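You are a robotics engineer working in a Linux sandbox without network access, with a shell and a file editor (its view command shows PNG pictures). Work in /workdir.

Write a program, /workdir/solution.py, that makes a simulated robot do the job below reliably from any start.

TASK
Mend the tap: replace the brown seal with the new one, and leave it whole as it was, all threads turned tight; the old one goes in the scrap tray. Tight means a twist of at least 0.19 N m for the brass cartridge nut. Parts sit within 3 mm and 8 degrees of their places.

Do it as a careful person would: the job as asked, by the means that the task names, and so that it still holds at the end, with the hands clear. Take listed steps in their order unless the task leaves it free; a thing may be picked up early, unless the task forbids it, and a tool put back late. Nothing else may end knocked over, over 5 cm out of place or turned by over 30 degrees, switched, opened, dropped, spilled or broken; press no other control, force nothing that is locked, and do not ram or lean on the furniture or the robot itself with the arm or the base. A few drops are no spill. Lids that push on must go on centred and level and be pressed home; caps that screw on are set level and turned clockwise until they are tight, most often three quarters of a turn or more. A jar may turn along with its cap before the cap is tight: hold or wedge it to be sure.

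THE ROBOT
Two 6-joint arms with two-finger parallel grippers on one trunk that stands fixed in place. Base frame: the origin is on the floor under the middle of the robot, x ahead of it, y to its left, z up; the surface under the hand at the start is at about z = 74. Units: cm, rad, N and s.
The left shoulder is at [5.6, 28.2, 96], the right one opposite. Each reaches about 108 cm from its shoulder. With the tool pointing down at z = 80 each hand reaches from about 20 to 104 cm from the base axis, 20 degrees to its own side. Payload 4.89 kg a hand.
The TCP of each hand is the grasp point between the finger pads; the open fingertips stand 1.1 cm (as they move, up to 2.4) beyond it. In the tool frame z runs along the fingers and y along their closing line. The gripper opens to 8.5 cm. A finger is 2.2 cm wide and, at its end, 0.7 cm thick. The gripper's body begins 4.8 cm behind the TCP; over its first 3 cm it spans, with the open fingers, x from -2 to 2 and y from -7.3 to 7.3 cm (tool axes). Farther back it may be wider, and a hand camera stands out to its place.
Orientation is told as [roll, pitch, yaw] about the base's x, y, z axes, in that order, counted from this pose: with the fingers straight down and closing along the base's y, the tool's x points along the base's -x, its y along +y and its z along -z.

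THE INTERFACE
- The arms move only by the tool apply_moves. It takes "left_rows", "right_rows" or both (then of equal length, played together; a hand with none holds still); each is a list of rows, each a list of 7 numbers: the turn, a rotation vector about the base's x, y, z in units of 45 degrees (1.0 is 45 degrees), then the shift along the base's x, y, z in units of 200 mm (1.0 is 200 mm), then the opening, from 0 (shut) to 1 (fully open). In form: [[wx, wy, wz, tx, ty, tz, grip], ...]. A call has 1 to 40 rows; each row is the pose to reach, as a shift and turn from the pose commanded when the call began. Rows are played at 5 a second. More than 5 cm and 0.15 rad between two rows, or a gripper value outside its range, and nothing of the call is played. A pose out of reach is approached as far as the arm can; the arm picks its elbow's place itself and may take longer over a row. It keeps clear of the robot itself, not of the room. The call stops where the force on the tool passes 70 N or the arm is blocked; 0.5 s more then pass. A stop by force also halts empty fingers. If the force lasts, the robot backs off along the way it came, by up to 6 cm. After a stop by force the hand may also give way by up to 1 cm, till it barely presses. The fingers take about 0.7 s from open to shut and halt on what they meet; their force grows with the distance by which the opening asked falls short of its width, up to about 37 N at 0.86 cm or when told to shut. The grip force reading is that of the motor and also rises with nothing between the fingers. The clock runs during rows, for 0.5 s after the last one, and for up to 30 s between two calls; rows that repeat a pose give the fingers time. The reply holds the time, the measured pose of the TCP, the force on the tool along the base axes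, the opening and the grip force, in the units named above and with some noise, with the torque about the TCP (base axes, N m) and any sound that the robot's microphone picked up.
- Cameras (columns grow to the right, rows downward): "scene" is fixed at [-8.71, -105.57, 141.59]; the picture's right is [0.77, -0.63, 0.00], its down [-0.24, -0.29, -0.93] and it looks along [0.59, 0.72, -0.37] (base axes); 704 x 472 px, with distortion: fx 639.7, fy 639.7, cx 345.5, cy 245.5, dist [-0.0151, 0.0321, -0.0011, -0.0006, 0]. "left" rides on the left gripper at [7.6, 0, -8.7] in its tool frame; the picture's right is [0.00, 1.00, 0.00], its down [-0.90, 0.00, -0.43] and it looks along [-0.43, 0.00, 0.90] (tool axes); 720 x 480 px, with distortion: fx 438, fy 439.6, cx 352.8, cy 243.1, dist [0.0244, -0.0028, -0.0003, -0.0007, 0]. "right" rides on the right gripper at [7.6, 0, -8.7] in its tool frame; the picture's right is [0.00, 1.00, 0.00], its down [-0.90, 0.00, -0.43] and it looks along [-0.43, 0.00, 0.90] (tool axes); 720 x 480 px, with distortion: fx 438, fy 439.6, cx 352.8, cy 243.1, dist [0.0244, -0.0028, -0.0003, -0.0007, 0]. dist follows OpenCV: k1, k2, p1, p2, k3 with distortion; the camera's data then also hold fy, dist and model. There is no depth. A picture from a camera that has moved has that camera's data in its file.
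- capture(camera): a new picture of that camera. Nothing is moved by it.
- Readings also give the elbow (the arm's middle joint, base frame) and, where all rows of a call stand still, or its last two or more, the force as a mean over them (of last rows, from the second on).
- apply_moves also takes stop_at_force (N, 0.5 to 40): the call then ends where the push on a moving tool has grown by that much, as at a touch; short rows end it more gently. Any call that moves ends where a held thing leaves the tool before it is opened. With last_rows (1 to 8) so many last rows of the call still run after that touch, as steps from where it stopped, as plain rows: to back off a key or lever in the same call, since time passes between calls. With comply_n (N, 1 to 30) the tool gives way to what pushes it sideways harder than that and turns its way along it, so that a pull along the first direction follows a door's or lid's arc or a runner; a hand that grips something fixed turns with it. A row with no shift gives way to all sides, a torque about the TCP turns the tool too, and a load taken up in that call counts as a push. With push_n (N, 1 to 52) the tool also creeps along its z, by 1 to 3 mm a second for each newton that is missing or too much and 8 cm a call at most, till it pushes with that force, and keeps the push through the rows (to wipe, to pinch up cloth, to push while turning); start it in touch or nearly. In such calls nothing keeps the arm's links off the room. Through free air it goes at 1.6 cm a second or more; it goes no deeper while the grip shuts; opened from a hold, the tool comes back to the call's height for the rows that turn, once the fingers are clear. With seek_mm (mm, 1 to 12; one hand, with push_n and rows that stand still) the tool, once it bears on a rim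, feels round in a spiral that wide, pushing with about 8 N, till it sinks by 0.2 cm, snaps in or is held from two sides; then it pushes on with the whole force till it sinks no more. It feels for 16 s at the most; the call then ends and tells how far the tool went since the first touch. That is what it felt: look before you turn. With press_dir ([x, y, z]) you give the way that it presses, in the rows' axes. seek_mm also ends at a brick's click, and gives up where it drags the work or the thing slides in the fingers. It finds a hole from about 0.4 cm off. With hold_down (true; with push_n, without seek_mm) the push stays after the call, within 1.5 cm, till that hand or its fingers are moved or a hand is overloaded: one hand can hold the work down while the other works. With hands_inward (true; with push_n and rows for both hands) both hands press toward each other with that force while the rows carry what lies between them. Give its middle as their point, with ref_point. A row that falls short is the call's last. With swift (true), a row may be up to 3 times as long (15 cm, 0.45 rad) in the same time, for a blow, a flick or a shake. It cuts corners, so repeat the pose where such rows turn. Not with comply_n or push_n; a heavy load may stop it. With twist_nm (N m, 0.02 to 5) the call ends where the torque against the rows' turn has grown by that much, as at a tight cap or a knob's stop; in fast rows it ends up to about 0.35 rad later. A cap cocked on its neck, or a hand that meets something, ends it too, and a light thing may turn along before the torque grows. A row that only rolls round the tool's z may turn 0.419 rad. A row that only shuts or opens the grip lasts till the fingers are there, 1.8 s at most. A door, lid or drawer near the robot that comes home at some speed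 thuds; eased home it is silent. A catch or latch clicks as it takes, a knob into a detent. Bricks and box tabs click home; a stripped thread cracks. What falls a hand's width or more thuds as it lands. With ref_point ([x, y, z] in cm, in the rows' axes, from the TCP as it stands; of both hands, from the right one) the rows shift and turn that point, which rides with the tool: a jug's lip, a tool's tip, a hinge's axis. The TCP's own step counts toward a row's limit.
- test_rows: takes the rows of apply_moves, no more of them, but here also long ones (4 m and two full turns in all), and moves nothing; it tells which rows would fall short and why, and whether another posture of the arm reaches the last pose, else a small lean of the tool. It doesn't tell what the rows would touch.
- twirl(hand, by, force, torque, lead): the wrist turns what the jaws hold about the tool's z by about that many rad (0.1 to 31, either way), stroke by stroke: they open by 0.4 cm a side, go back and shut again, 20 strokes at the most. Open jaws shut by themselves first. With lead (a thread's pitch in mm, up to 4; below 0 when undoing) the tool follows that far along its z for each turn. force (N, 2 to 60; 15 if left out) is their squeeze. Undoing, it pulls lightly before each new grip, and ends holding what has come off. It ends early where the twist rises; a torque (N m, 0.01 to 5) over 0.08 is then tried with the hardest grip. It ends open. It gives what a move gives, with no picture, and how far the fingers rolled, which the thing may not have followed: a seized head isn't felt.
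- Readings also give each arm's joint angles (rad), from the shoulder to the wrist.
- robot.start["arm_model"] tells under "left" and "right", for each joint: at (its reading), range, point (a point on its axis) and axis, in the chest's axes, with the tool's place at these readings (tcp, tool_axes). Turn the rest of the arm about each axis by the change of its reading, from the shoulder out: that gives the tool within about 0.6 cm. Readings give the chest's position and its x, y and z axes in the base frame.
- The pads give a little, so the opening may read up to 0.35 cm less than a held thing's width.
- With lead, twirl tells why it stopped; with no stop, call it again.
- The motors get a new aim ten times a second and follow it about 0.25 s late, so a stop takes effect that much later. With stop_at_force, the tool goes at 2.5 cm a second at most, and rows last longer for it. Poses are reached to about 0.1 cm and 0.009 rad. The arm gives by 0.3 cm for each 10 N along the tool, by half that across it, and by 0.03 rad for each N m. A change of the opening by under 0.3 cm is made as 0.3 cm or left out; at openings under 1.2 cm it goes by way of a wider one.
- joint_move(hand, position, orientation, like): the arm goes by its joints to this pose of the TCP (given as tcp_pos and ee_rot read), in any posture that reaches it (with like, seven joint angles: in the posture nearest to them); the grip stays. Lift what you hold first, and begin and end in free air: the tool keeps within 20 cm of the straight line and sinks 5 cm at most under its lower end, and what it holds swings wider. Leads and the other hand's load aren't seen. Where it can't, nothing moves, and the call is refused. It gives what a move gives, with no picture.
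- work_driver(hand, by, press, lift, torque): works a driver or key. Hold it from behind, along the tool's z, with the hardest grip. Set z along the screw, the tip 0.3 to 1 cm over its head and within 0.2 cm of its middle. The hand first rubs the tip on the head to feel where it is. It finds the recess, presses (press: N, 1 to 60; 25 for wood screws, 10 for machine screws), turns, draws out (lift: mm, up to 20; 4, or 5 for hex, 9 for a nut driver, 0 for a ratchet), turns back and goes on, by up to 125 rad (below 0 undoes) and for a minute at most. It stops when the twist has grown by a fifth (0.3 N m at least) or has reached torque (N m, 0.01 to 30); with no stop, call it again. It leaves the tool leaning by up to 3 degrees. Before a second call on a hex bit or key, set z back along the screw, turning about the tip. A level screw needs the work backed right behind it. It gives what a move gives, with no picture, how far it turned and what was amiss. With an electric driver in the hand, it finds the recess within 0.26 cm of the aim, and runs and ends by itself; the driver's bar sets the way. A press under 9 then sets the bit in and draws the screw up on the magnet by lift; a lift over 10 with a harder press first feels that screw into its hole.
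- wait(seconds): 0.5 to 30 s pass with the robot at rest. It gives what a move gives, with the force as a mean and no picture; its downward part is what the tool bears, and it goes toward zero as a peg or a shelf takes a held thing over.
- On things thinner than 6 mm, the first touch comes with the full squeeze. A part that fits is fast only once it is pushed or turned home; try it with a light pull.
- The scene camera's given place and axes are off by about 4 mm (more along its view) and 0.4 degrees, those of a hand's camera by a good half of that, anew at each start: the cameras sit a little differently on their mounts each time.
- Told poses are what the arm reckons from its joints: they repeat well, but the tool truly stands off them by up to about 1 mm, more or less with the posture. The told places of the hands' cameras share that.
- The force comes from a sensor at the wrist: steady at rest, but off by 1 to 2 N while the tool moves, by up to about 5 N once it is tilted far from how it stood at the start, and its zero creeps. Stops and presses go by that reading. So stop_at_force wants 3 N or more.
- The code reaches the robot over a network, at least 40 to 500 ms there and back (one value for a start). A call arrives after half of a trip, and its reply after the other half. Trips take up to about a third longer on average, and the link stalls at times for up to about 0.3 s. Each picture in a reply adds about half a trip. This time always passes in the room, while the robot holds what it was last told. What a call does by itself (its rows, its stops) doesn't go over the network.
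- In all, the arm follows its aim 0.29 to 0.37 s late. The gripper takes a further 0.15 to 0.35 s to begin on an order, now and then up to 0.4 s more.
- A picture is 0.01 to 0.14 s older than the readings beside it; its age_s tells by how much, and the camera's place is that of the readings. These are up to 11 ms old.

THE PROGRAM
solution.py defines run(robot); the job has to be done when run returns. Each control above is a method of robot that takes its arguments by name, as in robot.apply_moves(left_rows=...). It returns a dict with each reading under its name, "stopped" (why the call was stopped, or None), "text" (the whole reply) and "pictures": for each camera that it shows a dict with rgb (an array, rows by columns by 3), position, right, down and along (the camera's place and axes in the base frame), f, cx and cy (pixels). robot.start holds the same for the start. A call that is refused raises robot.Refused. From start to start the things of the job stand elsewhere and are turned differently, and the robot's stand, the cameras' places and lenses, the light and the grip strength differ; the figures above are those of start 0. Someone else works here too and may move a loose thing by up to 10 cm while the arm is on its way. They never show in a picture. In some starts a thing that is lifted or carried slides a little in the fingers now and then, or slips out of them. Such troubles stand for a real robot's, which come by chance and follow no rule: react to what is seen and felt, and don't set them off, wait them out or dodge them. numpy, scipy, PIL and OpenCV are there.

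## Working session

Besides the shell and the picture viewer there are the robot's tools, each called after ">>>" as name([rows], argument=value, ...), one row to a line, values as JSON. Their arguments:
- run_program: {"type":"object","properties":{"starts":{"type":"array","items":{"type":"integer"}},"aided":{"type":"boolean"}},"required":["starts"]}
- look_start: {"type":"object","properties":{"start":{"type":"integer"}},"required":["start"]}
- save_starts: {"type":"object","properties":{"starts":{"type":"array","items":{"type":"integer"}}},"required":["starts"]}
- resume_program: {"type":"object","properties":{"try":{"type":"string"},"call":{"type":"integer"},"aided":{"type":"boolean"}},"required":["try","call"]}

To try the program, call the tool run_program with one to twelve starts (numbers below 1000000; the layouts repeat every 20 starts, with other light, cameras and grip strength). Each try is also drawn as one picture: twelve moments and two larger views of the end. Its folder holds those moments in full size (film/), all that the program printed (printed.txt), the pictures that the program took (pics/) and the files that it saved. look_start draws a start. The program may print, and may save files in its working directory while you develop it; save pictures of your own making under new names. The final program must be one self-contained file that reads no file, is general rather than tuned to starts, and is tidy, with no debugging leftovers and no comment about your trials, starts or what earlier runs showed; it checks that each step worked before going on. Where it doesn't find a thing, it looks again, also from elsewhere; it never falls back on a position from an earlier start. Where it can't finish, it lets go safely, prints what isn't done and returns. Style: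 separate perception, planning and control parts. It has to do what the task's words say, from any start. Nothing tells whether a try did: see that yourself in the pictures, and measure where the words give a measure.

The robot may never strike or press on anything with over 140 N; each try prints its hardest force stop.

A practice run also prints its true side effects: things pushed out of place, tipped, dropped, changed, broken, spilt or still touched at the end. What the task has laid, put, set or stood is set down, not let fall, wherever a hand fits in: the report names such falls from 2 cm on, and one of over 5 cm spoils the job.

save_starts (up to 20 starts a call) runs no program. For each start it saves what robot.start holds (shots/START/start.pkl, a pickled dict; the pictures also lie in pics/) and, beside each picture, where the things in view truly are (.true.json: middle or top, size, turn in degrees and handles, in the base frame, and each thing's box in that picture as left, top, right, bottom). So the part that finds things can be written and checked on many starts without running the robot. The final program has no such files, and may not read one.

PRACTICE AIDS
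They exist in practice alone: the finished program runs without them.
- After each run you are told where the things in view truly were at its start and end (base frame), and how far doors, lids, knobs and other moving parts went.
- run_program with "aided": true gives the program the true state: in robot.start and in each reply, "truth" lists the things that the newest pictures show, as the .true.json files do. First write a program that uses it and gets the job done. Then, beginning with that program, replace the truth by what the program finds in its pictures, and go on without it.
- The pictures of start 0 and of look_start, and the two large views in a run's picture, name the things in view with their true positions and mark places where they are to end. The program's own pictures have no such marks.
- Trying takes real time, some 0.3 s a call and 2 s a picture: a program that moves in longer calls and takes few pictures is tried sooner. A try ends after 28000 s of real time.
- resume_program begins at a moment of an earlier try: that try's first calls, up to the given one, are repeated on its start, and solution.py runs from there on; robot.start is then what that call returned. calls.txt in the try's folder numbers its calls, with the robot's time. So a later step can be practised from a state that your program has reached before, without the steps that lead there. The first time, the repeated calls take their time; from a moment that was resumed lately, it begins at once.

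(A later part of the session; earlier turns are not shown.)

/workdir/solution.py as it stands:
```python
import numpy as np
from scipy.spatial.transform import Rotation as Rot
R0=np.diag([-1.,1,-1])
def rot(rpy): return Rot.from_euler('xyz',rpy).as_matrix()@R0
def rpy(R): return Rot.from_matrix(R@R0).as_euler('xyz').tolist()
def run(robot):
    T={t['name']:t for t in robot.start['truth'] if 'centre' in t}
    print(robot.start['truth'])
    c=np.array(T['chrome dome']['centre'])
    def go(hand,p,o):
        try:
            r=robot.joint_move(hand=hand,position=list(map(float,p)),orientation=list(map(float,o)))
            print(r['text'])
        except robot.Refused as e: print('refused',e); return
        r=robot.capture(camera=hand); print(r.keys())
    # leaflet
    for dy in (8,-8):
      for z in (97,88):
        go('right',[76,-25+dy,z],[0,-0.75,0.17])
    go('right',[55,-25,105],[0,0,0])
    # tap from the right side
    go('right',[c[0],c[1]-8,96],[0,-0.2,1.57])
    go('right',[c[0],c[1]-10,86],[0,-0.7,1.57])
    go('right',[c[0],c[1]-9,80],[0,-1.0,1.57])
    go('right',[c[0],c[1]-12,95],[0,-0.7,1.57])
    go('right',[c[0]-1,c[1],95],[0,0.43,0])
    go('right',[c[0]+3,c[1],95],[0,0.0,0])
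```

View /workdir/pics/a.png

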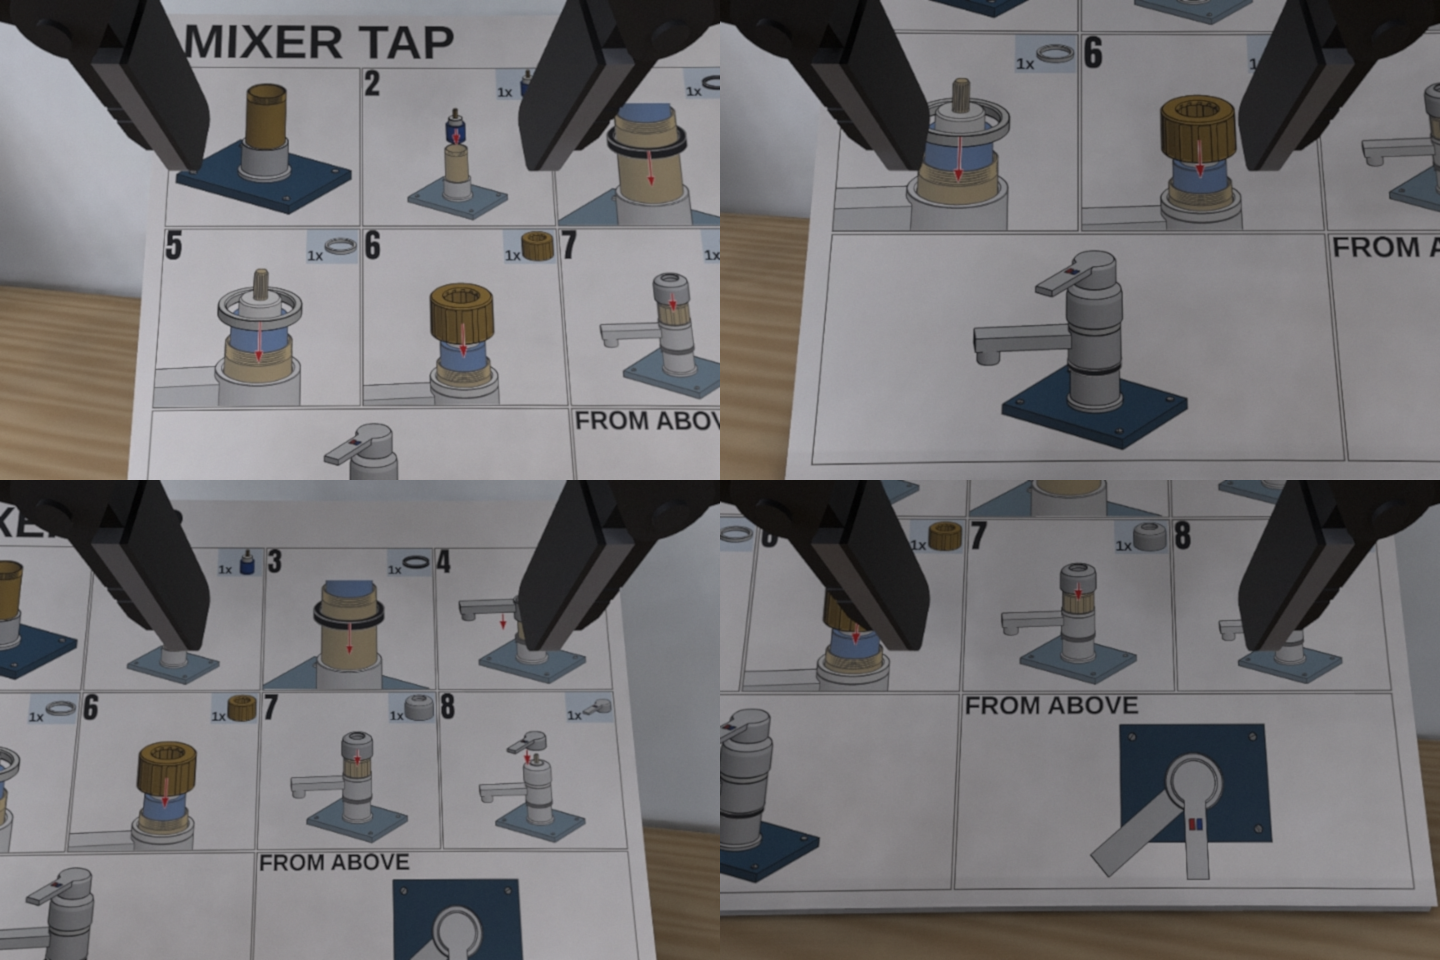

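View /workdir/pics/b.png

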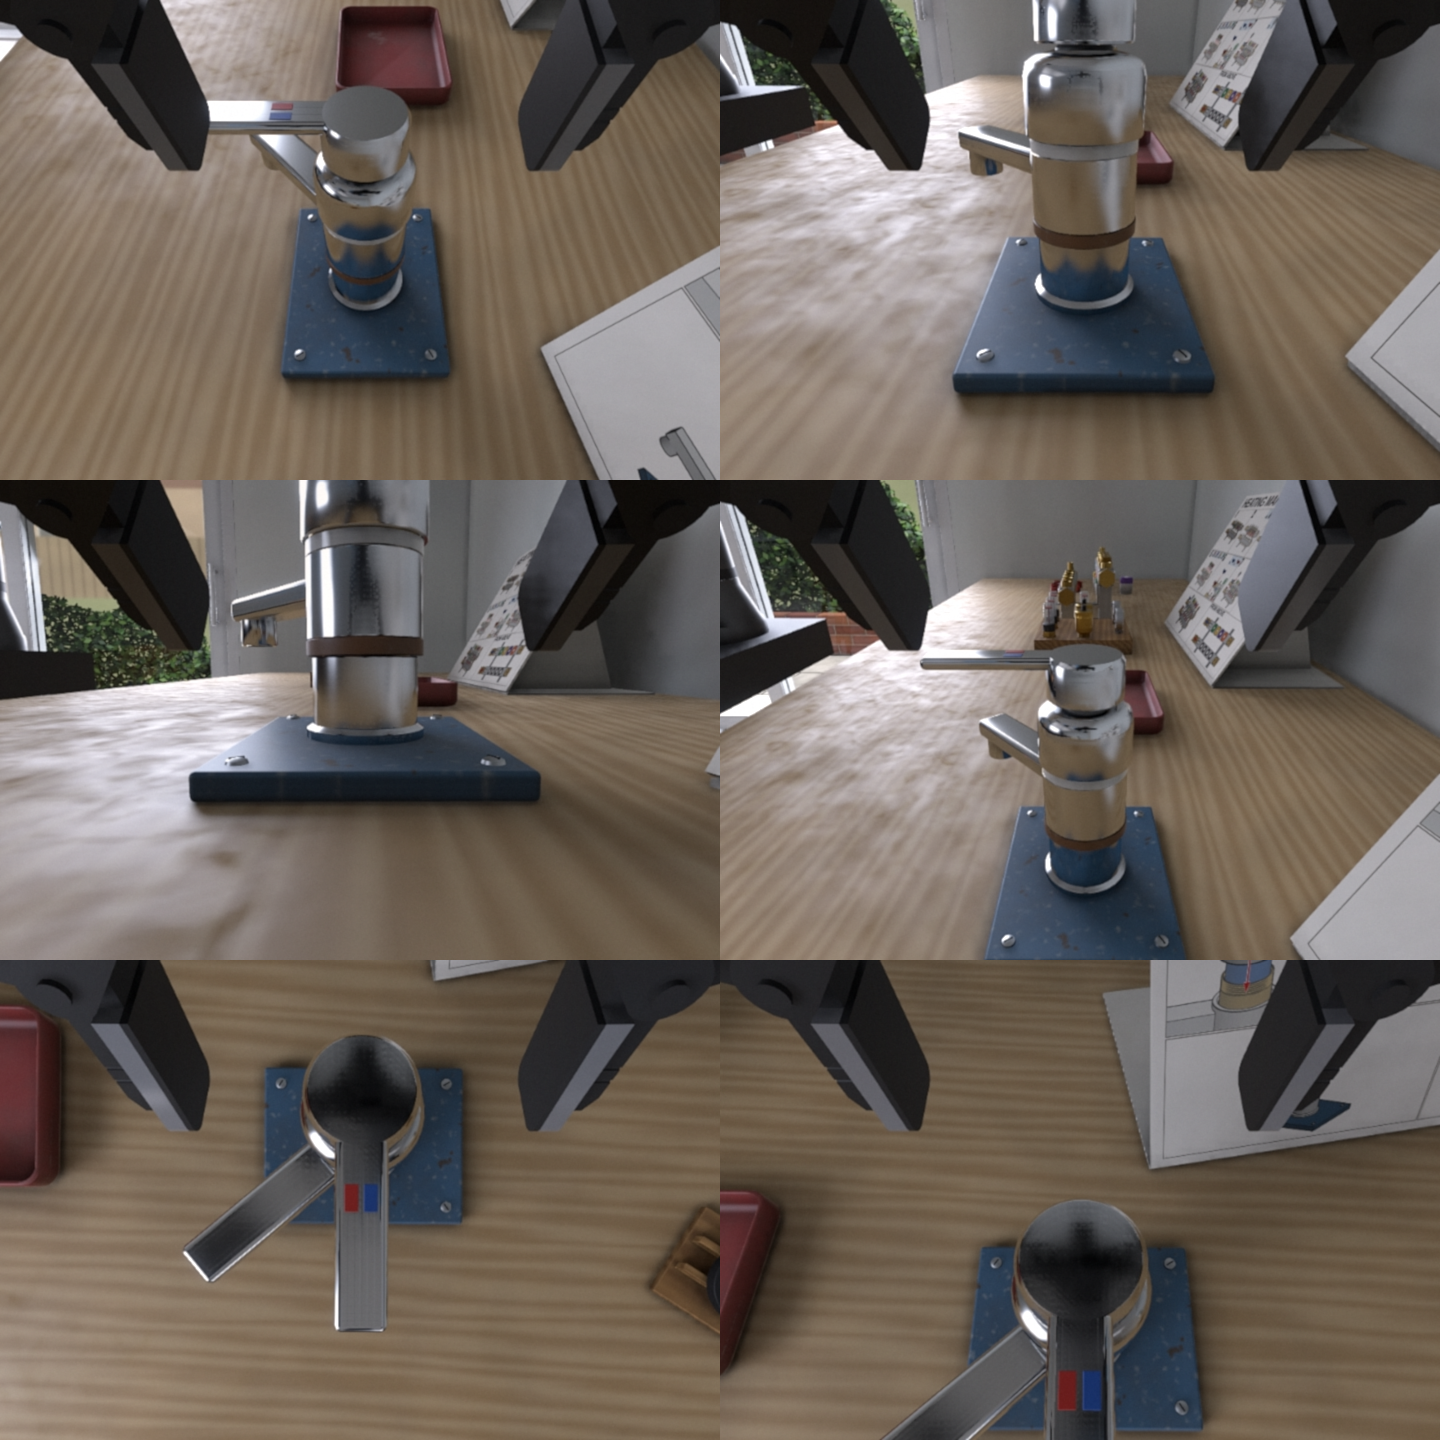

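```bash
cd /workdir; cat > dev/lib0.py <<'EOF'
import numpy as np, time
from scipy.spatial.transform import Rotation as Rot
R0=np.diag([-1.,1,-1])
def rot(rpy): return Rot.from_euler('xyz',rpy).as_matrix()@R0
def rpy(R): return Rot.from_matrix(R@R0).as_euler('xyz').tolist()
class H:
    def __init__(s,robot,side):
        s.robot=robot; s.side=side; s.read(robot.start); s.g=min(1,s.w/8.5)
    def read(s,r):
        s.r=r; k=s.side
        s.p=np.array(r[k+'_tcp_pos']); s.e=np.array(r[k+'_ee_rot']); s.R=rot(s.e); s.f=np.array(r[k+'_force']); s.t=np.array(r[k+'_torque']); s.w=r[k+'_grip_width']; s.gf=r[k+'_grip_force']
        return r
    def log(s,tag=''):
        extra=[l for l in s.r['text'].split('\n') if not l.startswith(('left_','right_','chest','time_s'))]
        print(f"{tag:10s} t{s.r['time_s']} p{s.p.tolist()} e{s.e.tolist()} f{s.f.tolist()} t{s.t.tolist()} w{s.w} gf{s.gf}", s.r['stopped'] or '', extra or '')
    def rows(s,rows,tag='',**kw):
        rows=[[float(x) for x in r] for r in rows]
        s.read(s.robot.apply_moves(**{s.side+'_rows':rows},**kw)); s.g=rows[-1][6]; s.log(tag); return s.r
    def rel(s,d=(0,0,0),w=(0,0,0),g=None,step=3.,hold=0,tag='',**kw):
        d=np.array(d,float); w=np.array(w,float); g=s.g if g is None else g
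        n=int(min(40-hold,max(1,np.ceil(np.linalg.norm(d)/step),np.ceil(np.linalg.norm(w)/0.12))))
        rows=[[*(w*a/(np.pi/4)),*(d*a/20),g] for a in list(np.arange(1,n+1)/n)+[1]*hold]
        return s.rows(rows,tag,**kw)
    def go(s,p,e=None,**kw):
        w=Rot.from_matrix(rot(e)@s.R.T).as_rotvec() if e is not None else np.zeros(3)
        return s.rel(np.array(p)-s.p,w,**kw)
    def grip(s,width,tag='grip',**kw): return s.rel(g=width/8.5,hold=2,tag=tag,**kw)
    def jm(s,p,e,tag='jm'):
        s.read(s.robot.joint_move(hand=s.side,position=[float(x) for x in p],orientation=[float(x) for x in e])); s.log(tag)
    def wait(s,t=0.6,tag='wait'): s.read(s.robot.wait(seconds=t)); s.log(tag)
    def cap(s,cam=None):
        r=s.robot.capture(camera=cam or s.side)
        print('   truth:',' | '.join(f"{t['name']} {t['centre']} {t['size']} y{t['yaw']} t{t['tilt']} {t['foot_top_z']}" for t in r.get('truth',[]) if 'centre' in t and t['name'] not in('scrap tray','seal rest','tap leaflet')))
        return r
EOF
cat > dev/e.py <<'EOF'
def run(robot):
    R=H(robot,'right'); L=H(robot,'left')
    c=np.array([63.,-1])
    L.jm([c[0],c[1]+19,93],[0,-0.9,-1.57])
    R.jm([*c,96],[0,0,0])
    t=time.time()
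    R.go([*c,90.0],[0,0,0],g=6.5/8.5,hold=1); print(time.time()-t, R.r.keys(), R.r['pictures'].keys())
    R.grip(0)
    for i in range(8):
        R.rel([0,0,0.2],hold=2,tag='pull')
    R.rel([0,0,3],step=0.5,hold=2)
    L.cap()
    R.rel([0,0,2],step=0.5,hold=2)
    R.go([c[0]-15,c[1]-12,95])
    R.go([c[0]-15,c[1]-12,78])
    R.rel([0,0,-3],step=0.2,stop_at_force=4)
    R.grip(7)
    R.rel([0,0,8])
    R.cap()
    R.go([*c,96])
    R.cap()
    L.cap()
    R.go([*c,86.5],g=7.5/8.5,step=1,stop_at_force=8)
    R.grip(0)
    for i in range(8):
        R.rel([0,0,0.2],hold=2,tag='pull')
    L.cap()
EOF
cat dev/lib0.py dev/e.py > solution.py
```

```text
(no output)
```

>>> run_program(starts=[3], aided=true)

```text
start 3: the program ran to its end; ended at 60 s after 35 calls; force stops 0; side effects: tap dome is still touched; picture: runs/003_start3/film.png
truly, at the start (base frame, cm): new seal middle [53.5, -27.1, 75.7], turned -123.0 degrees; chrome spout middle [60.0, 2.6, 81.0], turned -140.0 degrees; white bearing ring middle [63.0, -1.0, 83.2], turned -90.0 degrees; chrome dome middle [63.0, -1.0, 85.4], turned -90.0 degrees; tap lever middle [59.7, -1.0, 88.7], turned -90.0 degrees; brown seal middle [63.0, -1.0, 79.0], turned -90.0 degrees; scrap tray top [66.0, 29.0, 74.4], turned -90.0 degrees; seal rest middle [53.5, -27.1, 74.7], turned -123.0 degrees; scrap tray middle [66.0, 29.0, 75.2], turned -90.0 degrees; tap leaflet middle [88.0, -25.1, 87.3], turned -80.0 degrees
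truly, at the end (base frame, cm): new seal middle [53.5, -27.1, 75.7], turned -123.0 degrees; chrome spout middle [60.0, 2.6, 81.0], turned -140.0 degrees; white bearing ring middle [63.0, -1.0, 83.2], turned -90.0 degrees; chrome dome middle [63.0, -1.1, 86.9], turned -90.0 degrees; blue cartridge middle [63.0, -1.0, 86.0], turned -90.0 degrees; brass cartridge nut middle [63.0, -1.0, 85.0], turned -90.0 degrees; tap lever middle [44.7, -13.0, 75.3], turned -90.0 degrees; brown seal middle [63.0, -1.0, 79.0], turned -90.0 degrees; scrap tray top [66.0, 29.0, 74.4], turned -90.0 degrees; scrap tray middle [66.0, 29.0, 75.2], turned -90.0 degrees; seal rest middle [53.5, -27.1, 74.7], turned -123.0 degrees; tap leaflet middle [88.0, -25.1, 87.3], turned -80.0 degrees
 82.8]
           t45.1 p[63.01, -1.03, 86.54] e[0.003, -0.005, 0.0] f[0.3, 0.8, 0.6] t[-0.14, 0.01, -0.03] w7.52 gf0.1  ["right joints allow a turn about the tool's z of: [2.618, -3.491]"]
grip       t47.7 p[62.99, -0.98, 86.6] e[0.002, -0.005, 0.0] f[-0.3, -0.2, 0.3] t[0.01, -0.04, -0.03] w5.6 gf37.1  ["right joints allow a turn about the tool's z of: [2.618, -3.491]"]
pull       t49.2 p[63.01, -0.96, 86.73] e[0.0, -0.005, 0.0] f[-0.3, -0.4, -0.1] t[0.02, -0.05, -0.02] w5.6 gf37.4  ["right joints allow a turn about the tool's z of: [2.618, -3.491]"]
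pull       t50.8 p[63.01, -0.97, 86.93] e[0.0, -0.005, 0.0] f[0.3, -0.3, -0.9] t[0.01, 0.03, -0.01] w5.6 gf36.5  ["right joints allow a turn about the tool's z of: [2.618, -3.491]"]
pull       t52.3 p[62.99, -0.99, 87.1] e[0.0, -0.005, 0.0] f[0.0, -0.4, 0.0] t[0.04, -0.01, -0.03] w5.6 gf36.5  ["right joints allow a turn about the tool's z of: [2.618, -3.491]"]
pull       t53.8 p[63.02, -0.96, 87.29] e[0.0, -0.005, 0.0] f[-0.2, -0.3, 0.2] t[0.02, -0.04, -0.05] w5.6 gf36.6  ["right joints allow a turn about the tool's z of: [2.618, -3.491]"]
pull       t55.4 p[63.01, -0.98, 87.48] e[0.0, -0.005, 0.0] f[0.2, 0.3, -0.1] t[-0.08, 0.0, -0.02] w5.6 gf37.0  ["right joints allow a turn about the tool's z of: [2.618, -3.491]"]
pull       t56.9 p[63.01, -0.97, 87.74] e[0.0, -0.005, 0.0] f[0.1, 0.0, 0.2] t[-0.01, 0.0, -0.04] w5.6 gf36.5  ["right joints allow a turn about the tool's z of: [2.618, -3.491]"]
pull       t58.4 p[63.0, -0.97, 87.93] e[0.0, -0.005, 0.0] f[-0.1, -0.7, 0.0] t[0.1, -0.02, -0.04] w5.6 gf36.8  ["right joints allow a turn about the tool's z of: [2.618, -3.491]"]
pull       t59.9 p[63.01, -0.98, 88.13] e[0.0, -0.005, 0.0] f[0.2, -1.2, -0.9] t[0.16, 0.0, -0.03] w5.6 gf36.6  ["right joints allow a turn about the tool's z of: [2.618, -3.491]"]
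   truth: new seal [53.5, -27.1, 75.7] [5.3, 5.3, 0.7] y-123.0 t0 [75.4, 76.1] | chrome spout [60.0, 2.6, 81.0] [5.2, 14.4, 3.5] y-140.0 t1 [79.1, 82.9] | white bearing ring [63.0, -1.0, 83.2] [5.2, 5.2, 0.7] y-90.0 t1 [82.8, 83.6] | chrome dome [63.0, -1.1, 86.9] [5.6, 5.6, 3.6] y-90.0 t0 [85.1, 88.8] | blue cartridge [63.0, -1.0, 86.0] [3.5, 3.5, 6.4] y-90.0 t1 [82.8, 89.2] | brass cartridge nut [63.0, -1.0, 85.0] [4.9, 4.9, 3.0] y-90.0 t0 [83.5, 86.5] | tap lever [44.7, -13.0, 75.3] [4.4, 11.0, 2.6] y-90.0 t0 [74.0, 76.6] | brown seal [63.0, -1.0, 79.0] [5.3, 5.3, 0.7] y-90.0 t1 [78.6, 79.4] | flow meter [56.2, 55.9, 79.3] [2.5, 2.5, 7.0] y-90.0 t0 [75.8, 82.8]
```

```bash
cd /workdir; sed -i "s/'chest','time_s'))\]/'chest','time_s','left joints','right joints'))]/" dev/lib0.py; cat > dev/p.sh <<'EOF'
#!/bin/bash
# print last run's log
d=$(ls -d /workdir/runs/*/ | tail -${1:-1} | head -1); echo $d
sed -e 's/ *\[".*joints allow.*\]"\]//' $d/printed.txt | cut -c1-${2:-700}
EOF
chmod +x dev/p.sh; cat > dev/m.py <<'EOF'
import sys,glob,os
from PIL import Image, ImageDraw
# usage: m.py run_dir_prefix [cols] [scale] names...
d=sorted(glob.glob(f'/workdir/runs/{sys.argv[1]}*'))[-1]
cols=int(sys.argv[2]); sc=float(sys.argv[3]); sel=sys.argv[4:]
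fs=sorted(glob.glob(d+'/pics/*.png'))
fs=[f for f in fs if not os.path.basename(f).startswith('000')]
if sel and sel[0].startswith('last'): fs=fs[-int(sel[0][4:]):]
elif sel and ':' in sel[0]:
    a,b=sel[0].split(':'); fs=fs[int(a or 0):int(b) if b else None]
elif sel: fs=[f for f in fs if any(s in os.path.basename(f) for s in sel)]
w,h=int(720*sc),int(480*sc)
W=Image.new('RGB',(w*cols,h*((len(fs)+cols-1)//cols)))
for i,f in enumerate(fs):
    im=Image.open(f).convert('RGB')
    if 'scene' not in f: im=im.rotate(180)
    im=im.resize((w,h),Image.LANCZOS); ImageDraw.Draw(im).text((4,h-14),os.path.basename(f),fill=(255,255,0))
    W.paste(im,((i%cols)*w,(i//cols)*h))
W.save('/workdir/pics/a.png'); print(len(fs),W.size)
EOF
dev/p.sh 1 200 | head -32; ls runs/003*/pics; python3 dev/m.py 003 2 1 last6
```

```text
/workdir/runs/003_start3/
jm         t3.3 p[63.04, 18.01, 93.06] e[0.002, -0.897, -1.571] f[2.3, -0.3, 0.5] t[0.09, 0.18, -0.21] w8.51 gf0.0  
jm         t4.9 p[63.01, -0.94, 96.01] e[-0.001, 0.004, 0.0] f[0.1, -0.3, 0.3] t[0.01, 0.01, -0.02] w8.51 gf0.1  
           t6.7 p[63.0, -1.06, 89.97] e[0.0, -0.005, 0.0] f[0.5, -0.4, 0.6] t[0.04, 0.05, -0.02] w6.53 gf0.1
1.642526388168335 dict_keys(['stopped', 'text', 'time_s', 'left_tcp_pos', 'left_ee_rot', 'left_force', 'left_torque', 'left_grip_width', 'left_grip_force', 'left_joint angles', 'left_elbow', 'right_tc
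grip       t8.8 p[62.99, -0.97, 90.03] e[0.003, -0.007, 0.0] f[1.0, 2.5, 2.5] t[-0.01, 0.04, -0.02] w4.42 gf36.8
pull       t10.3 p[62.99, -0.97, 90.04] e[0.005, -0.007, 0.0] f[1.9, 2.8, -2.0] t[0.07, -0.01, -0.02] w4.42 gf36.1
pull       t11.8 p[62.99, -0.97, 90.04] e[0.005, -0.007, 0.0] f[2.3, 3.3, -6.0] t[0.08, -0.11, -0.02] w4.42 gf36.5
pull       t13.3 p[62.99, -1.02, 90.54] e[0.005, -0.007, 0.0] f[0.4, 1.8, 0.1] t[0.06, -0.06, -0.05] w4.42 gf36.9  ["right joints allow a turn about the tool's z of: [2.618, -3.491]", 'heard: pop']
pull       t14.9 p[62.97, -1.01, 90.7] e[0.005, -0.005, 0.0] f[-0.5, 0.6, -1.4] t[-0.08, -0.09, -0.05] w4.42 gf36.3
pull       t16.4 p[63.0, -1.02, 90.94] e[0.003, -0.007, 0.0] f[0.3, -0.2, -0.7] t[0.0, 0.02, -0.05] w4.42 gf36.7
pull       t17.9 p[63.01, -1.02, 91.13] e[0.003, -0.007, 0.0] f[0.3, -0.5, -0.8] t[0.04, 0.0, -0.04] w4.42 gf36.3
pull       t19.4 p[63.0, -1.02, 91.31] e[0.003, -0.007, 0.0] f[0.1, -0.1, -0.9] t[-0.01, -0.03, -0.02] w4.42 gf36.7
pull       t20.9 p[62.99, -1.03, 91.59] e[0.003, -0.007, 0.0] f[0.3, 0.1, -0.8] t[-0.05, 0.04, -0.03] w4.42 gf36.7
           t23.5 p[62.98, -1.03, 94.57] e[0.003, -0.007, 0.0] f[0.4, -0.1, -0.5] t[-0.01, 0.03, -0.02] w4.42 gf37.3
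   truth: new seal [53.5, -27.1, 75.7] [5.3, 5.3, 0.7] y-123.0 t0 [75.4, 76.1] | chrome spout [60.0, 2.6, 81.0] [5.2, 14.4, 3.5] y-140.0 t1 [79.1, 82.9] | white bearing ring [63.0, -1.0, 83.2] [5.2, 5
           t26.0 p[62.97, -1.05, 96.57] e[0.003, -0.007, 0.0] f[0.3, -0.4, -0.3] t[0.03, 0.04, -0.04] w4.42 gf37.3
           t28.3 p[47.99, -13.05, 95.02] e[0.005, -0.007, 0.0] f[0.2, -0.8, -0.8] t[0.08, 0.0, -0.02] w4.42 gf36.6
           t30.4 p[48.0, -12.94, 78.02] e[0.005, -0.007, 0.0] f[0.0, -0.2, -0.4] t[0.01, -0.02, -0.03] w4.42 gf37.0
           t33.1 p[48.05, -12.99, 76.6] e[0.003, -0.007, 0.0] f[0.0, -0.1, 0.1] t[-0.02, 0.0, -0.04] w4.42 gf36.3 stopped in row 9 (right hand): the force on the tool changed by as much as was asked; 
grip       t35.1 p[48.06, -12.99, 76.6] e[0.003, -0.007, 0.0] f[0.1, -0.4, -0.2] t[0.05, 0.0, -0.02] w7.04 gf0.0
           t36.6 p[48.03, -12.96, 84.6] e[0.003, -0.007, 0.0] f[0.3, -0.2, 0.1] t[0.01, 0.03, -0.03] w7.04 gf0.0
   truth: new seal [53.5, -27.1, 75.7] [5.3, 5.3, 0.7] y-123.0 t0 [75.4, 76.1] | chrome spout [60.0, 2.6, 81.0] [5.2, 14.4, 3.5] y-140.0 t1 [79.1, 82.9] | white bearing ring [63.0, -1.0, 83.2] [5.2, 5
           t39.6 p[62.99, -0.99, 95.95] e[0.003, -0.005, 0.0] f[-0.6, -0.2, 0.3] t[0.0, -0.1, -0.03] w7.04 gf0.1
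   truth: new seal [53.5, -27.1, 75.7] [5.3, 5.3, 0.7] y-123.0 t0 [75.4, 76.1] | chrome spout [60.0, 2.6, 81.0] [5.2, 14.4, 3.5] y-140.0 t1 [79.1, 82.9] | white bearing ring [63.0, -1.0, 83.2] [5.2, 5
   truth: new seal [53.5, -27.1, 75.7] [5.3, 5.3, 0.7] y-123.0 t0 [75.4, 76.1] | chrome spout [60.0, 2.6, 81.0] [5.2, 14.4, 3.5] y-140.0 t1 [79.1, 82.9] | white bearing ring [63.0, -1.0, 83.2] [5.2, 5
           t45.1 p[63.01, -1.03, 86.54] e[0.003, -0.005, 0.0] f[0.3, 0.8, 0.6] t[-0.14, 0.01, -0.03] w7.52 gf0.1
grip       t47.7 p[62.99, -0.98, 86.6] e[0.002, -0.005, 0.0] f[-0.3, -0.2, 0.3] t[0.01, -0.04, -0.03] w5.6 gf37.1
pull       t49.2 p[63.01, -0.96, 86.73] e[0.0, -0.005, 0.0] f[-0.3, -0.4, -0.1] t[0.02, -0.05, -0.02] w5.6 gf37.4
pull       t50.8 p[63.01, -0.97, 86.93] e[0.0, -0.005, 0.0] f[0.3, -0.3, -0.9] t[0.01, 0.03, -0.01] w5.6 gf36.5
pull       t52.3 p[62.99, -0.99, 87.1] e[0.0, -0.005, 0.0] f[0.0, -0.4, 0.0] t[0.04, -0.01, -0.03] w5.6 gf36.5
pull       t53.8 p[63.02, -0.96, 87.29] e[0.0, -0.005, 0.0] f[-0.2, -0.3, 0.2] t[0.02, -0.04, -0.05] w5.6 gf36.6
000_left.json
000_left.png
000_right.json
000_right.png
000_scene.json
000_scene.png
018_left.json
018_left.png
027_right.json
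027_right.png
029_right.json
029_right.png
030_left.json
030_left.png
044_left.json
044_left.png
5 (1440, 1440)
```

View /workdir/pics/a.png

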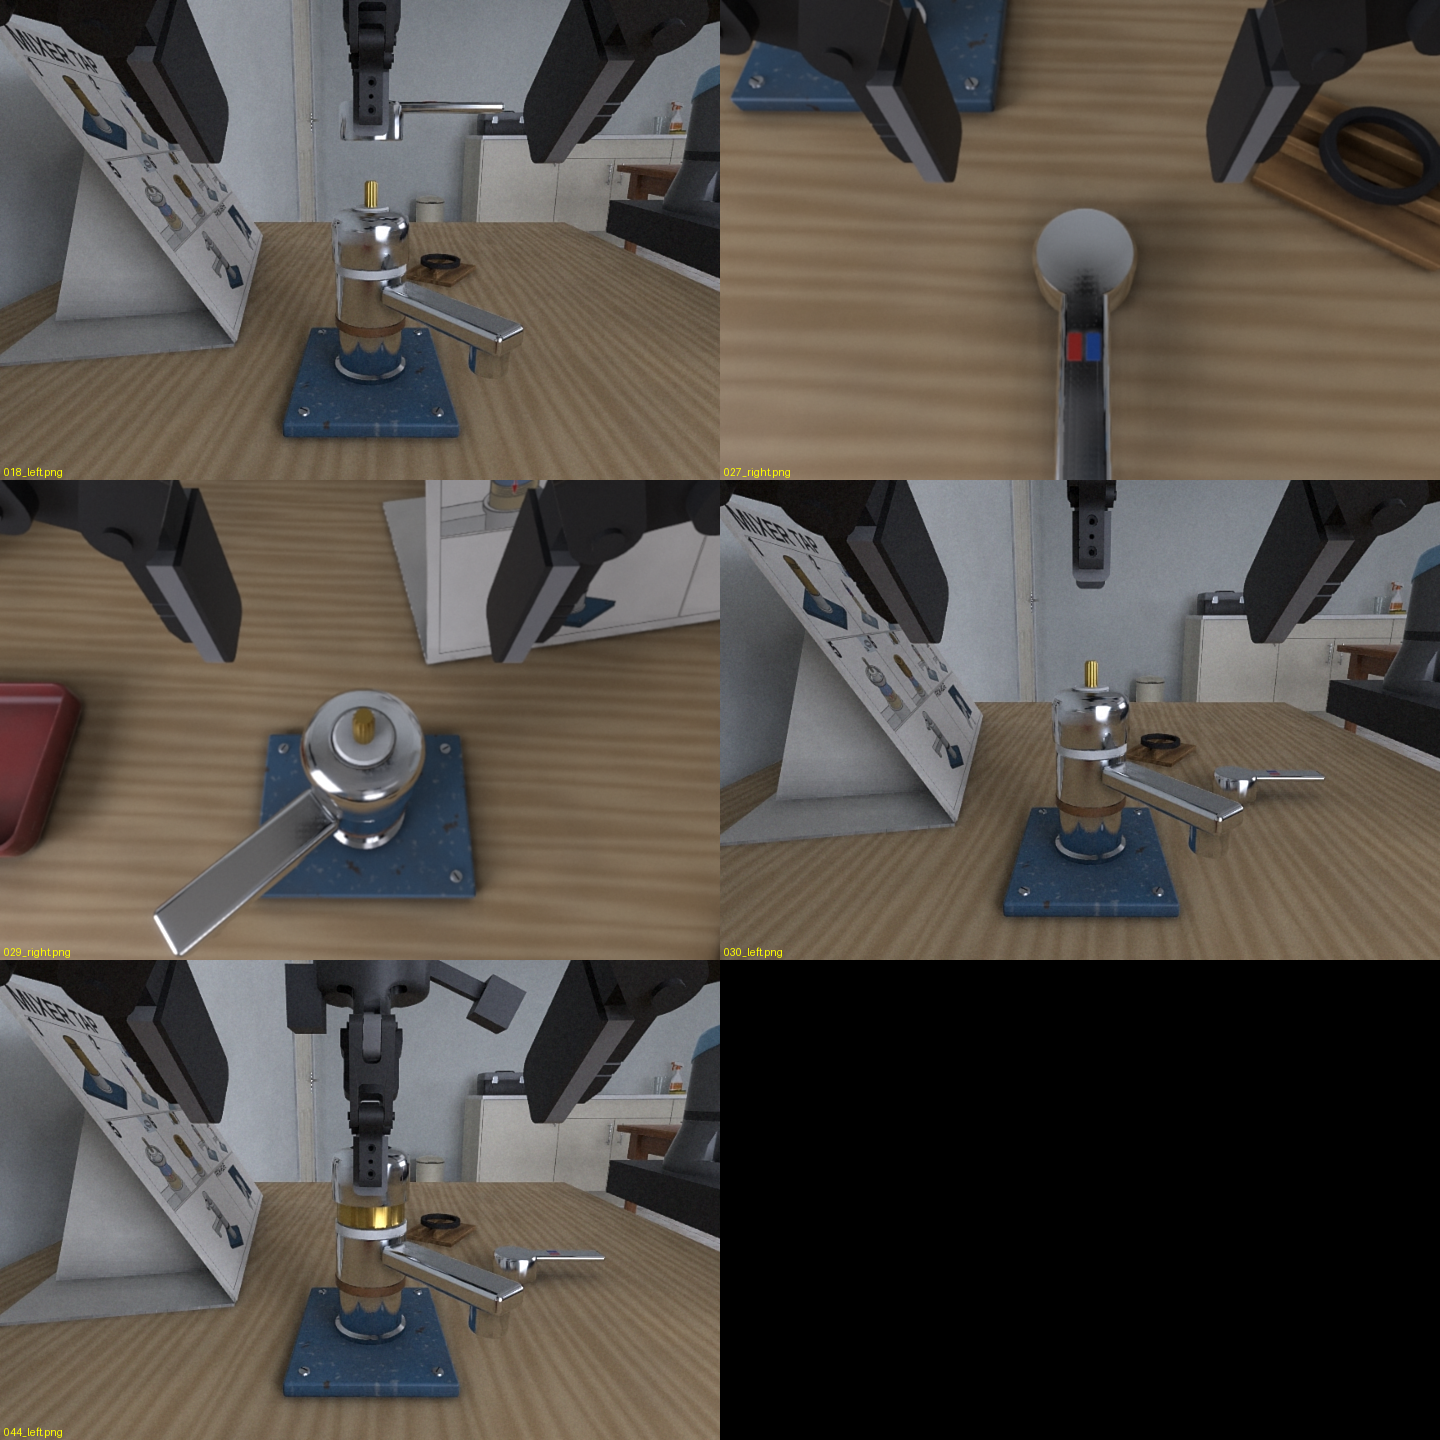

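```bash
cd /workdir; grep -n "stopped" runs/003*/printed.txt | cut -c150-900; cat runs/003*/calls.txt | tail -14
```

```text
_force', 'left_joint angles', 'left_elbow', 'right_tcp_pos', 'right_ee_rot', 'right_force', 'right_torque', 'right_grip_width', 'right_grip_force', 'right_joint angles', 'right_elbow', "right joints allow a turn about the tool's z of", 'chest position', 'chest axes', 'truth', 'pictures']) dict_keys([])
he force on the tool changed by as much as was asked; the commanded pose now lies on the row's line, as far along as the tool got ["right joints allow a turn about the tool's z of: [2.618, -3.316]", "stopped in row 9 (right hand): the force on the tool changed by as much as was asked; the commanded pose now lies on the row's line, as far along as the tool got"]
22 39.6 s apply_moves
23 39.9 s capture
24 40.2 s capture
25 45.1 s apply_moves
26 47.7 s apply_moves
27 49.2 s apply_moves
28 50.8 s apply_moves
29 52.3 s apply_moves
30 53.8 s apply_moves
31 55.4 s apply_moves
32 56.9 s apply_moves
33 58.4 s apply_moves
34 59.9 s apply_moves
35 60.1 s capture
```

```bash
cd /workdir; python3 - <<'EOF'
s=open('dev/lib0.py').read()
s=s.replace("if not l.startswith(('left_','right_','chest','time_s','left joints','right joints'))]","if not l.startswith(('left_','right_','chest','time_s','left joints','right joints','stopped in'))]")
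s=s.replace("s.r['stopped'] or ''","(s.r['stopped'] or '')[:110]")
s=s.replace("def cap(s,cam=None):","def cap(s,cam=None,only=None):").replace("t['name'] not in('scrap tray','seal rest','tap leaflet')","(any(o in t['name'] for o in only) if only else t['name'] not in('scrap tray','seal rest','tap leaflet'))")
s=s.replace("s.g=min(1,s.w/8.5)","s.g=0 if s.gf>15 else min(1,s.w/8.5)")
open('dev/lib0.py','w').write(s)
EOF
cat > dev/e.py <<'EOF'
def run(robot):
    R=H(robot,'right'); L=H(robot,'left')
    c=np.array([63.,-1])
    R.go([*c,95],step=1)
    R.go([c[0]+3,c[1]-17,95])
    R.go([c[0]+3,c[1]-17,78.5])
    R.rel([0,0,-3],step=0.2,stop_at_force=4)
    R.grip(7.5)
    R.rel([0,0,16])
    R.go([*c,94],[0,0,0])
    R.cap(only=['nut','cartridge','dome']); L.cap(only=['nut'])
    R.go([*c,94],[0,0,-2.0])
    R.go([*c,86.5],[0,0,-2.0],g=6.5/8.5,step=1,stop_at_force=8)
    R.grip(0)
    for i in range(4):
        R.rel(w=[0,0,0.05],hold=2,tag='turn')
    for i in range(9):
        R.rel(w=[0,0,0.5],hold=2,tag='turn')
    L.cap(only=['nut'])
EOF
cat dev/lib0.py dev/e.py > solution.py
```

```text
(no output)
```

>>> resume_program(try="003_start3", call=35, aided=true)

```text
start 3: the program ran to its end; ended at 114 s after 26 calls; force stops 0; side effects: tap nut is still touched; picture: runs/004_start3/film.png
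truly, at the start (base frame, cm): new seal middle [53.5, -27.1, 75.7], turned -123.0 degrees; chrome spout middle [60.0, 2.6, 81.0], turned -140.0 degrees; white bearing ring middle [63.0, -1.0, 83.2], turned -90.0 degrees; chrome dome middle [63.0, -1.0, 85.4], turned -90.0 degrees; tap lever middle [59.7, -1.0, 88.7], turned -90.0 degrees; brown seal middle [63.0, -1.0, 79.0], turned -90.0 degrees; scrap tray top [66.0, 29.0, 74.4], turned -90.0 degrees; seal rest middle [53.5, -27.1, 74.7], turned -123.0 degrees; scrap tray middle [66.0, 29.0, 75.2], turned -90.0 degrees; tap leaflet middle [88.0, -25.1, 87.3], turned -80.0 degrees
truly, at the end (base frame, cm): new seal middle [53.5, -27.1, 75.7], turned -123.0 degrees; chrome spout middle [60.0, 2.6, 81.0], turned -140.0 degrees; white bearing ring middle [63.0, -1.0, 83.2], turned -90.0 degrees; chrome dome middle [65.9, -18.0, 75.8], turned -90.0 degrees; blue cartridge middle [63.0, -1.0, 86.0], turned -90.0 degrees; brass cartridge nut middle [63.0, -1.0, 85.2], turned 179.0 degrees; tap lever middle [44.7, -13.0, 75.3], turned -90.0 degrees; brown seal middle [63.0, -1.0, 79.0], turned -90.0 degrees; scrap tray top [66.0, 29.0, 74.4], turned -90.0 degrees; scrap tray middle [66.0, 29.0, 75.2], turned -90.0 degrees; seal rest middle [53.5, -27.1, 74.7], turned -123.0 degrees; tap leaflet middle [88.0, -25.1, 87.3], turned -80.0 degrees
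3.0] e[0.002, -0.005, 0.0] f[0.2, 0.1, -0.5] t[-0.05, 0.02, -0.04] w7.49 gf0.1  
           t75.7 p[63.07, -1.07, 94.02] e[-0.003, 0.002, 0.0] f[0.6, 0.0, 0.0] t[-0.02, 0.07, -0.01] w7.49 gf0.1  
   truth: chrome dome [65.9, -18.0, 75.8] [5.6, 5.6, 3.6] y-90.0 t0 [74.0, 77.6] | blue cartridge [63.0, -1.0, 86.0] [3.5, 3.5, 6.4] y-90.0 t1 [82.8, 89.2] | brass cartridge nut [63.0, -1.0, 85.0] [4.9, 4.9, 3.0] y-90.0 t0 [83.5, 86.5]
   truth: brass cartridge nut [63.0, -1.0, 85.0] [4.9, 4.9, 3.0] y-90.0 t0 [83.5, 86.5]
           t80.7 p[63.0, -0.99, 94.04] e[0.004, -0.002, -1.998] f[0.5, -0.8, 0.4] t[0.09, 0.06, -0.05] w7.49 gf0.1  
           t84.7 p[62.98, -0.98, 86.45] e[0.004, -0.002, -1.997] f[0.0, 0.3, 0.0] t[-0.08, -0.03, -0.01] w6.46 gf0.1  
grip       t86.6 p[62.94, -0.96, 86.45] e[0.001, -0.002, -2.002] f[0.2, 0.1, 0.0] t[-0.03, 0.01, -0.02] w4.93 gf36.4  
turn       t88.1 p[62.94, -0.96, 86.46] e[0.002, -0.002, -1.965] f[0.1, -0.2, 0.0] t[0.01, -0.01, -0.34] w4.93 gf36.0  
turn       t89.6 p[62.94, -0.96, 86.46] e[0.004, -0.002, -1.914] f[0.0, 0.2, 0.0] t[-0.04, -0.04, -0.33] w4.93 gf36.7  
turn       t91.2 p[62.95, -0.96, 86.46] e[0.003, -0.002, -1.861] f[0.0, -0.2, 0.2] t[0.04, -0.06, -0.32] w4.93 gf36.1  
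turn       t92.7 p[62.95, -0.96, 86.46] e[0.003, -0.002, -1.812] f[-0.5, 0.4, 0.0] t[-0.12, -0.28, -0.25] w4.93 gf37.0  
turn       t95.0 p[62.99, -0.97, 86.47] e[0.004, 0.0, -1.307] f[-0.8, -0.4, 0.2] t[-0.01, -0.33, -0.01] w4.93 gf36.2  
turn       t97.3 p[63.02, -0.95, 86.48] e[0.003, -0.002, -0.805] f[0.3, -0.7, -0.2] t[0.25, -0.06, -0.05] w4.93 gf36.7  
turn       t99.6 p[63.05, -0.93, 86.48] e[0.005, -0.002, -0.304] f[4.1, 2.1, 0.1] t[0.28, -0.04, -0.05] w4.93 gf36.5  
turn       t101.9 p[63.05, -0.9, 86.5] e[0.005, -0.002, 0.2] f[1.7, 2.1, 0.3] t[0.29, 0.04, -0.06] w4.93 gf36.6  
turn       t104.3 p[63.03, -0.87, 86.52] e[0.002, 0.0, 0.702] f[0.7, 2.6, 2.3] t[0.48, 0.42, -0.01] w4.93 gf36.7  
turn       t106.6 p[63.0, -0.85, 86.52] e[0.002, -0.002, 1.195] f[0.9, 3.2, 0.4] t[0.15, -0.04, -0.07] w4.93 gf36.6  
turn       t108.9 p[62.97, -0.83, 86.55] e[0.002, -0.003, 1.7] f[1.1, 3.5, 2.7] t[-0.09, 0.03, -0.05] w4.93 gf36.4  
turn       t111.2 p[62.93, -0.84, 86.56] e[0.0, -0.002, 2.201] f[-1.0, 4.1, 2.5] t[-0.1, 0.3, -0.08] w4.93 gf36.6  
turn       t113.5 p[62.92, -0.87, 86.56] e[-0.002, 0.002, 2.702] f[-1.4, 2.9, 1.2] t[0.3, -0.16, 0.0] w4.93 gf36.4  
   truth: brass cartridge nut [63.0, -1.0, 85.2] [4.9, 4.9, 3.0] y179.0 t0 [83.7, 86.7]
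```

```bash
cd /workdir; python3 dev/m.py 004 3 0.9 last3; tail -2 runs/004*/calls.txt; cat > dev/e.py <<'EOF'
def run(robot):
    R=H(robot,'right'); L=H(robot,'left')
    c=np.array([63.,-1])
    R.grip(6.2)
    R.go([*c,86.7],[0,0,0.3])
    R.go([*c,86.7],[0,0,-2.1])
    R.grip(0)
    for i in range(9):
        R.rel([0,0,0.03+(0.06 if R.f[2]>-2.5 else 0)],w=[0,0,0.5],hold=2,tag='turn')
        R.cap('left',only=['nut']) if i%3==2 else 0
EOF
cat dev/lib0.py dev/e.py > solution.py
```

```text
3 (1944, 432)
60 113.5 s apply_moves
61 113.8 s capture
```

View /workdir/pics/a.png

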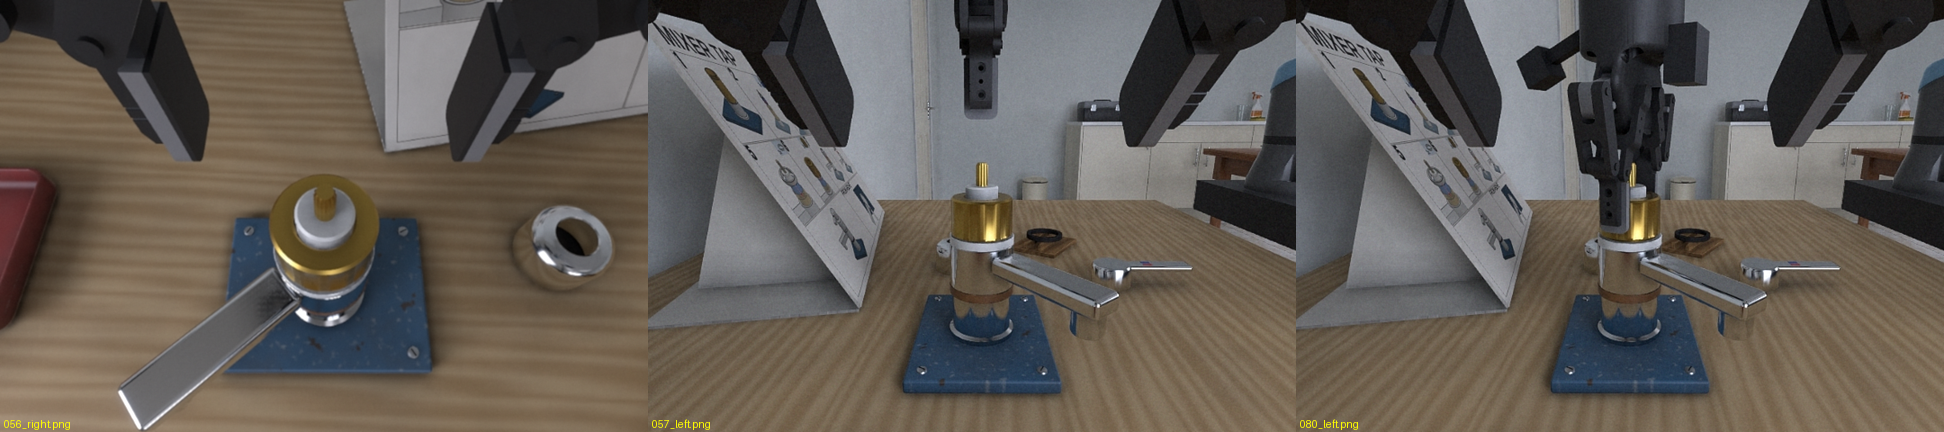

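>>> resume_program(try="004_start3", call=61, aided=true)

```text
start 3: the program ran to its end; ended at 151 s after 16 calls; force stops 0; side effects: tap nut is still touched; picture: runs/005_start3/film.png
truly, at the start (base frame, cm): new seal middle [53.5, -27.1, 75.7], turned -123.0 degrees; chrome spout middle [60.0, 2.6, 81.0], turned -140.0 degrees; white bearing ring middle [63.0, -1.0, 83.2], turned -90.0 degrees; chrome dome middle [63.0, -1.0, 85.4], turned -90.0 degrees; tap lever middle [59.7, -1.0, 88.7], turned -90.0 degrees; brown seal middle [63.0, -1.0, 79.0], turned -90.0 degrees; scrap tray top [66.0, 29.0, 74.4], turned -90.0 degrees; seal rest middle [53.5, -27.1, 74.7], turned -123.0 degrees; scrap tray middle [66.0, 29.0, 75.2], turned -90.0 degrees; tap leaflet middle [88.0, -25.1, 87.3], turned -80.0 degrees
truly, at the end (base frame, cm): new seal middle [53.5, -27.1, 75.7], turned -123.0 degrees; chrome spout middle [60.0, 2.6, 81.0], turned -140.0 degrees; white bearing ring middle [63.0, -1.0, 83.2], turned -90.0 degrees; chrome dome middle [65.9, -18.0, 75.8], turned -90.0 degrees; blue cartridge middle [63.0, -1.0, 86.0], turned -90.0 degrees; brass cartridge nut middle [63.0, -1.0, 85.3], turned 77.0 degrees; tap lever middle [44.7, -13.0, 75.3], turned -90.0 degrees; brown seal middle [63.0, -1.0, 79.0], turned -90.0 degrees; scrap tray top [66.0, 29.0, 74.4], turned -90.0 degrees; scrap tray middle [66.0, 29.0, 75.2], turned -90.0 degrees; seal rest middle [53.5, -27.1, 74.7], turned -123.0 degrees; tap leaflet middle [88.0, -25.1, 87.3], turned -80.0 degrees
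grip       t116.2 p[62.9, -0.87, 86.55] e[-0.002, 0.002, 2.703] f[0.2, -0.8, -0.2] t[0.1, 0.01, -0.04] w6.24 gf0.0  
           t121.3 p[63.04, -1.09, 86.62] e[-0.002, 0.002, 0.295] f[0.5, -0.7, -0.6] t[0.07, 0.07, -0.01] w6.24 gf0.0  
           t126.3 p[63.05, -1.04, 86.67] e[0.003, -0.005, -2.096] f[0.5, -0.7, 0.0] t[0.07, 0.07, -0.01] w6.24 gf0.0  
grip       t128.2 p[62.91, -0.95, 86.69] e[0.0, -0.007, -2.096] f[-4.0, 0.1, 0.2] t[-0.12, -0.2, 0.02] w4.86 gf36.9  
turn       t130.5 p[62.94, -0.96, 86.71] e[0.0, -0.005, -1.601] f[-3.3, 0.3, -0.1] t[0.04, -0.03, -0.07] w4.86 gf36.4  
turn       t133.0 p[63.01, -0.96, 86.73] e[0.0, -0.005, -1.098] f[-3.5, 0.4, -1.9] t[0.13, -0.12, -0.06] w4.86 gf36.3  
turn       t135.3 p[63.03, -0.94, 86.74] e[0.002, -0.005, -0.597] f[0.6, 3.0, -4.3] t[0.07, -0.09, -0.06] w4.86 gf36.3  
   truth: brass cartridge nut [63.0, -1.0, 85.2] [4.9, 4.9, 3.0] y-95.0 t0 [83.7, 86.7]
turn       t138.0 p[63.05, -0.92, 86.76] e[0.003, -0.005, -0.098] f[1.6, 3.7, -5.7] t[-0.04, 0.1, -0.08] w4.86 gf36.6  
turn       t140.4 p[63.02, -0.88, 86.76] e[0.004, -0.007, 0.399] f[0.6, 4.4, -6.6] t[0.08, -0.14, -0.01] w4.86 gf36.2  
turn       t142.7 p[63.0, -0.85, 86.78] e[0.004, -0.007, 0.899] f[0.8, 2.2, -6.4] t[0.3, -0.11, -0.04] w4.86 gf36.6  
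   truth: brass cartridge nut [63.0, -1.0, 85.2] [4.9, 4.9, 3.0] y-9.0 t0 [83.7, 86.7]
turn       t145.4 p[62.98, -0.83, 86.79] e[0.002, -0.007, 1.401] f[-1.5, 5.4, -7.3] t[0.24, -0.24, -0.06] w4.86 gf36.6  
turn       t147.7 p[62.97, -0.85, 86.79] e[0.002, -0.007, 1.901] f[-1.9, 3.3, -7.0] t[-0.02, -0.05, -0.07] w4.86 gf37.2  
turn       t150.0 p[62.94, -0.87, 86.8] e[0.0, -0.009, 2.403] f[-1.7, 3.4, -6.5] t[0.0, -0.06, -0.05] w4.86 gf36.4  
   truth: brass cartridge nut [63.0, -1.0, 85.3] [4.9, 4.9, 3.0] y77.0 t0 [83.8, 86.8]
```

```bash
cd /workdir; tail -1 runs/005*/calls.txt; cat > dev/e.py <<'EOF'
def run(robot):
    R=H(robot,'right'); L=H(robot,'left')
    c=np.array([63.,-1])
    R.grip(6.2)
    R.go([*c,86.8],[0,0,0.3])
    t=time.time()
    R.read(robot.twirl(hand='right',by=-25,force=25,lead=-1.5)); R.log('twirl'); print(time.time()-t); print(R.r['text'][-600:])
    R.cap('left',only=['nut'])
EOF
cat dev/lib0.py dev/e.py > solution.py
```

```text
77 150.3 s capture
```

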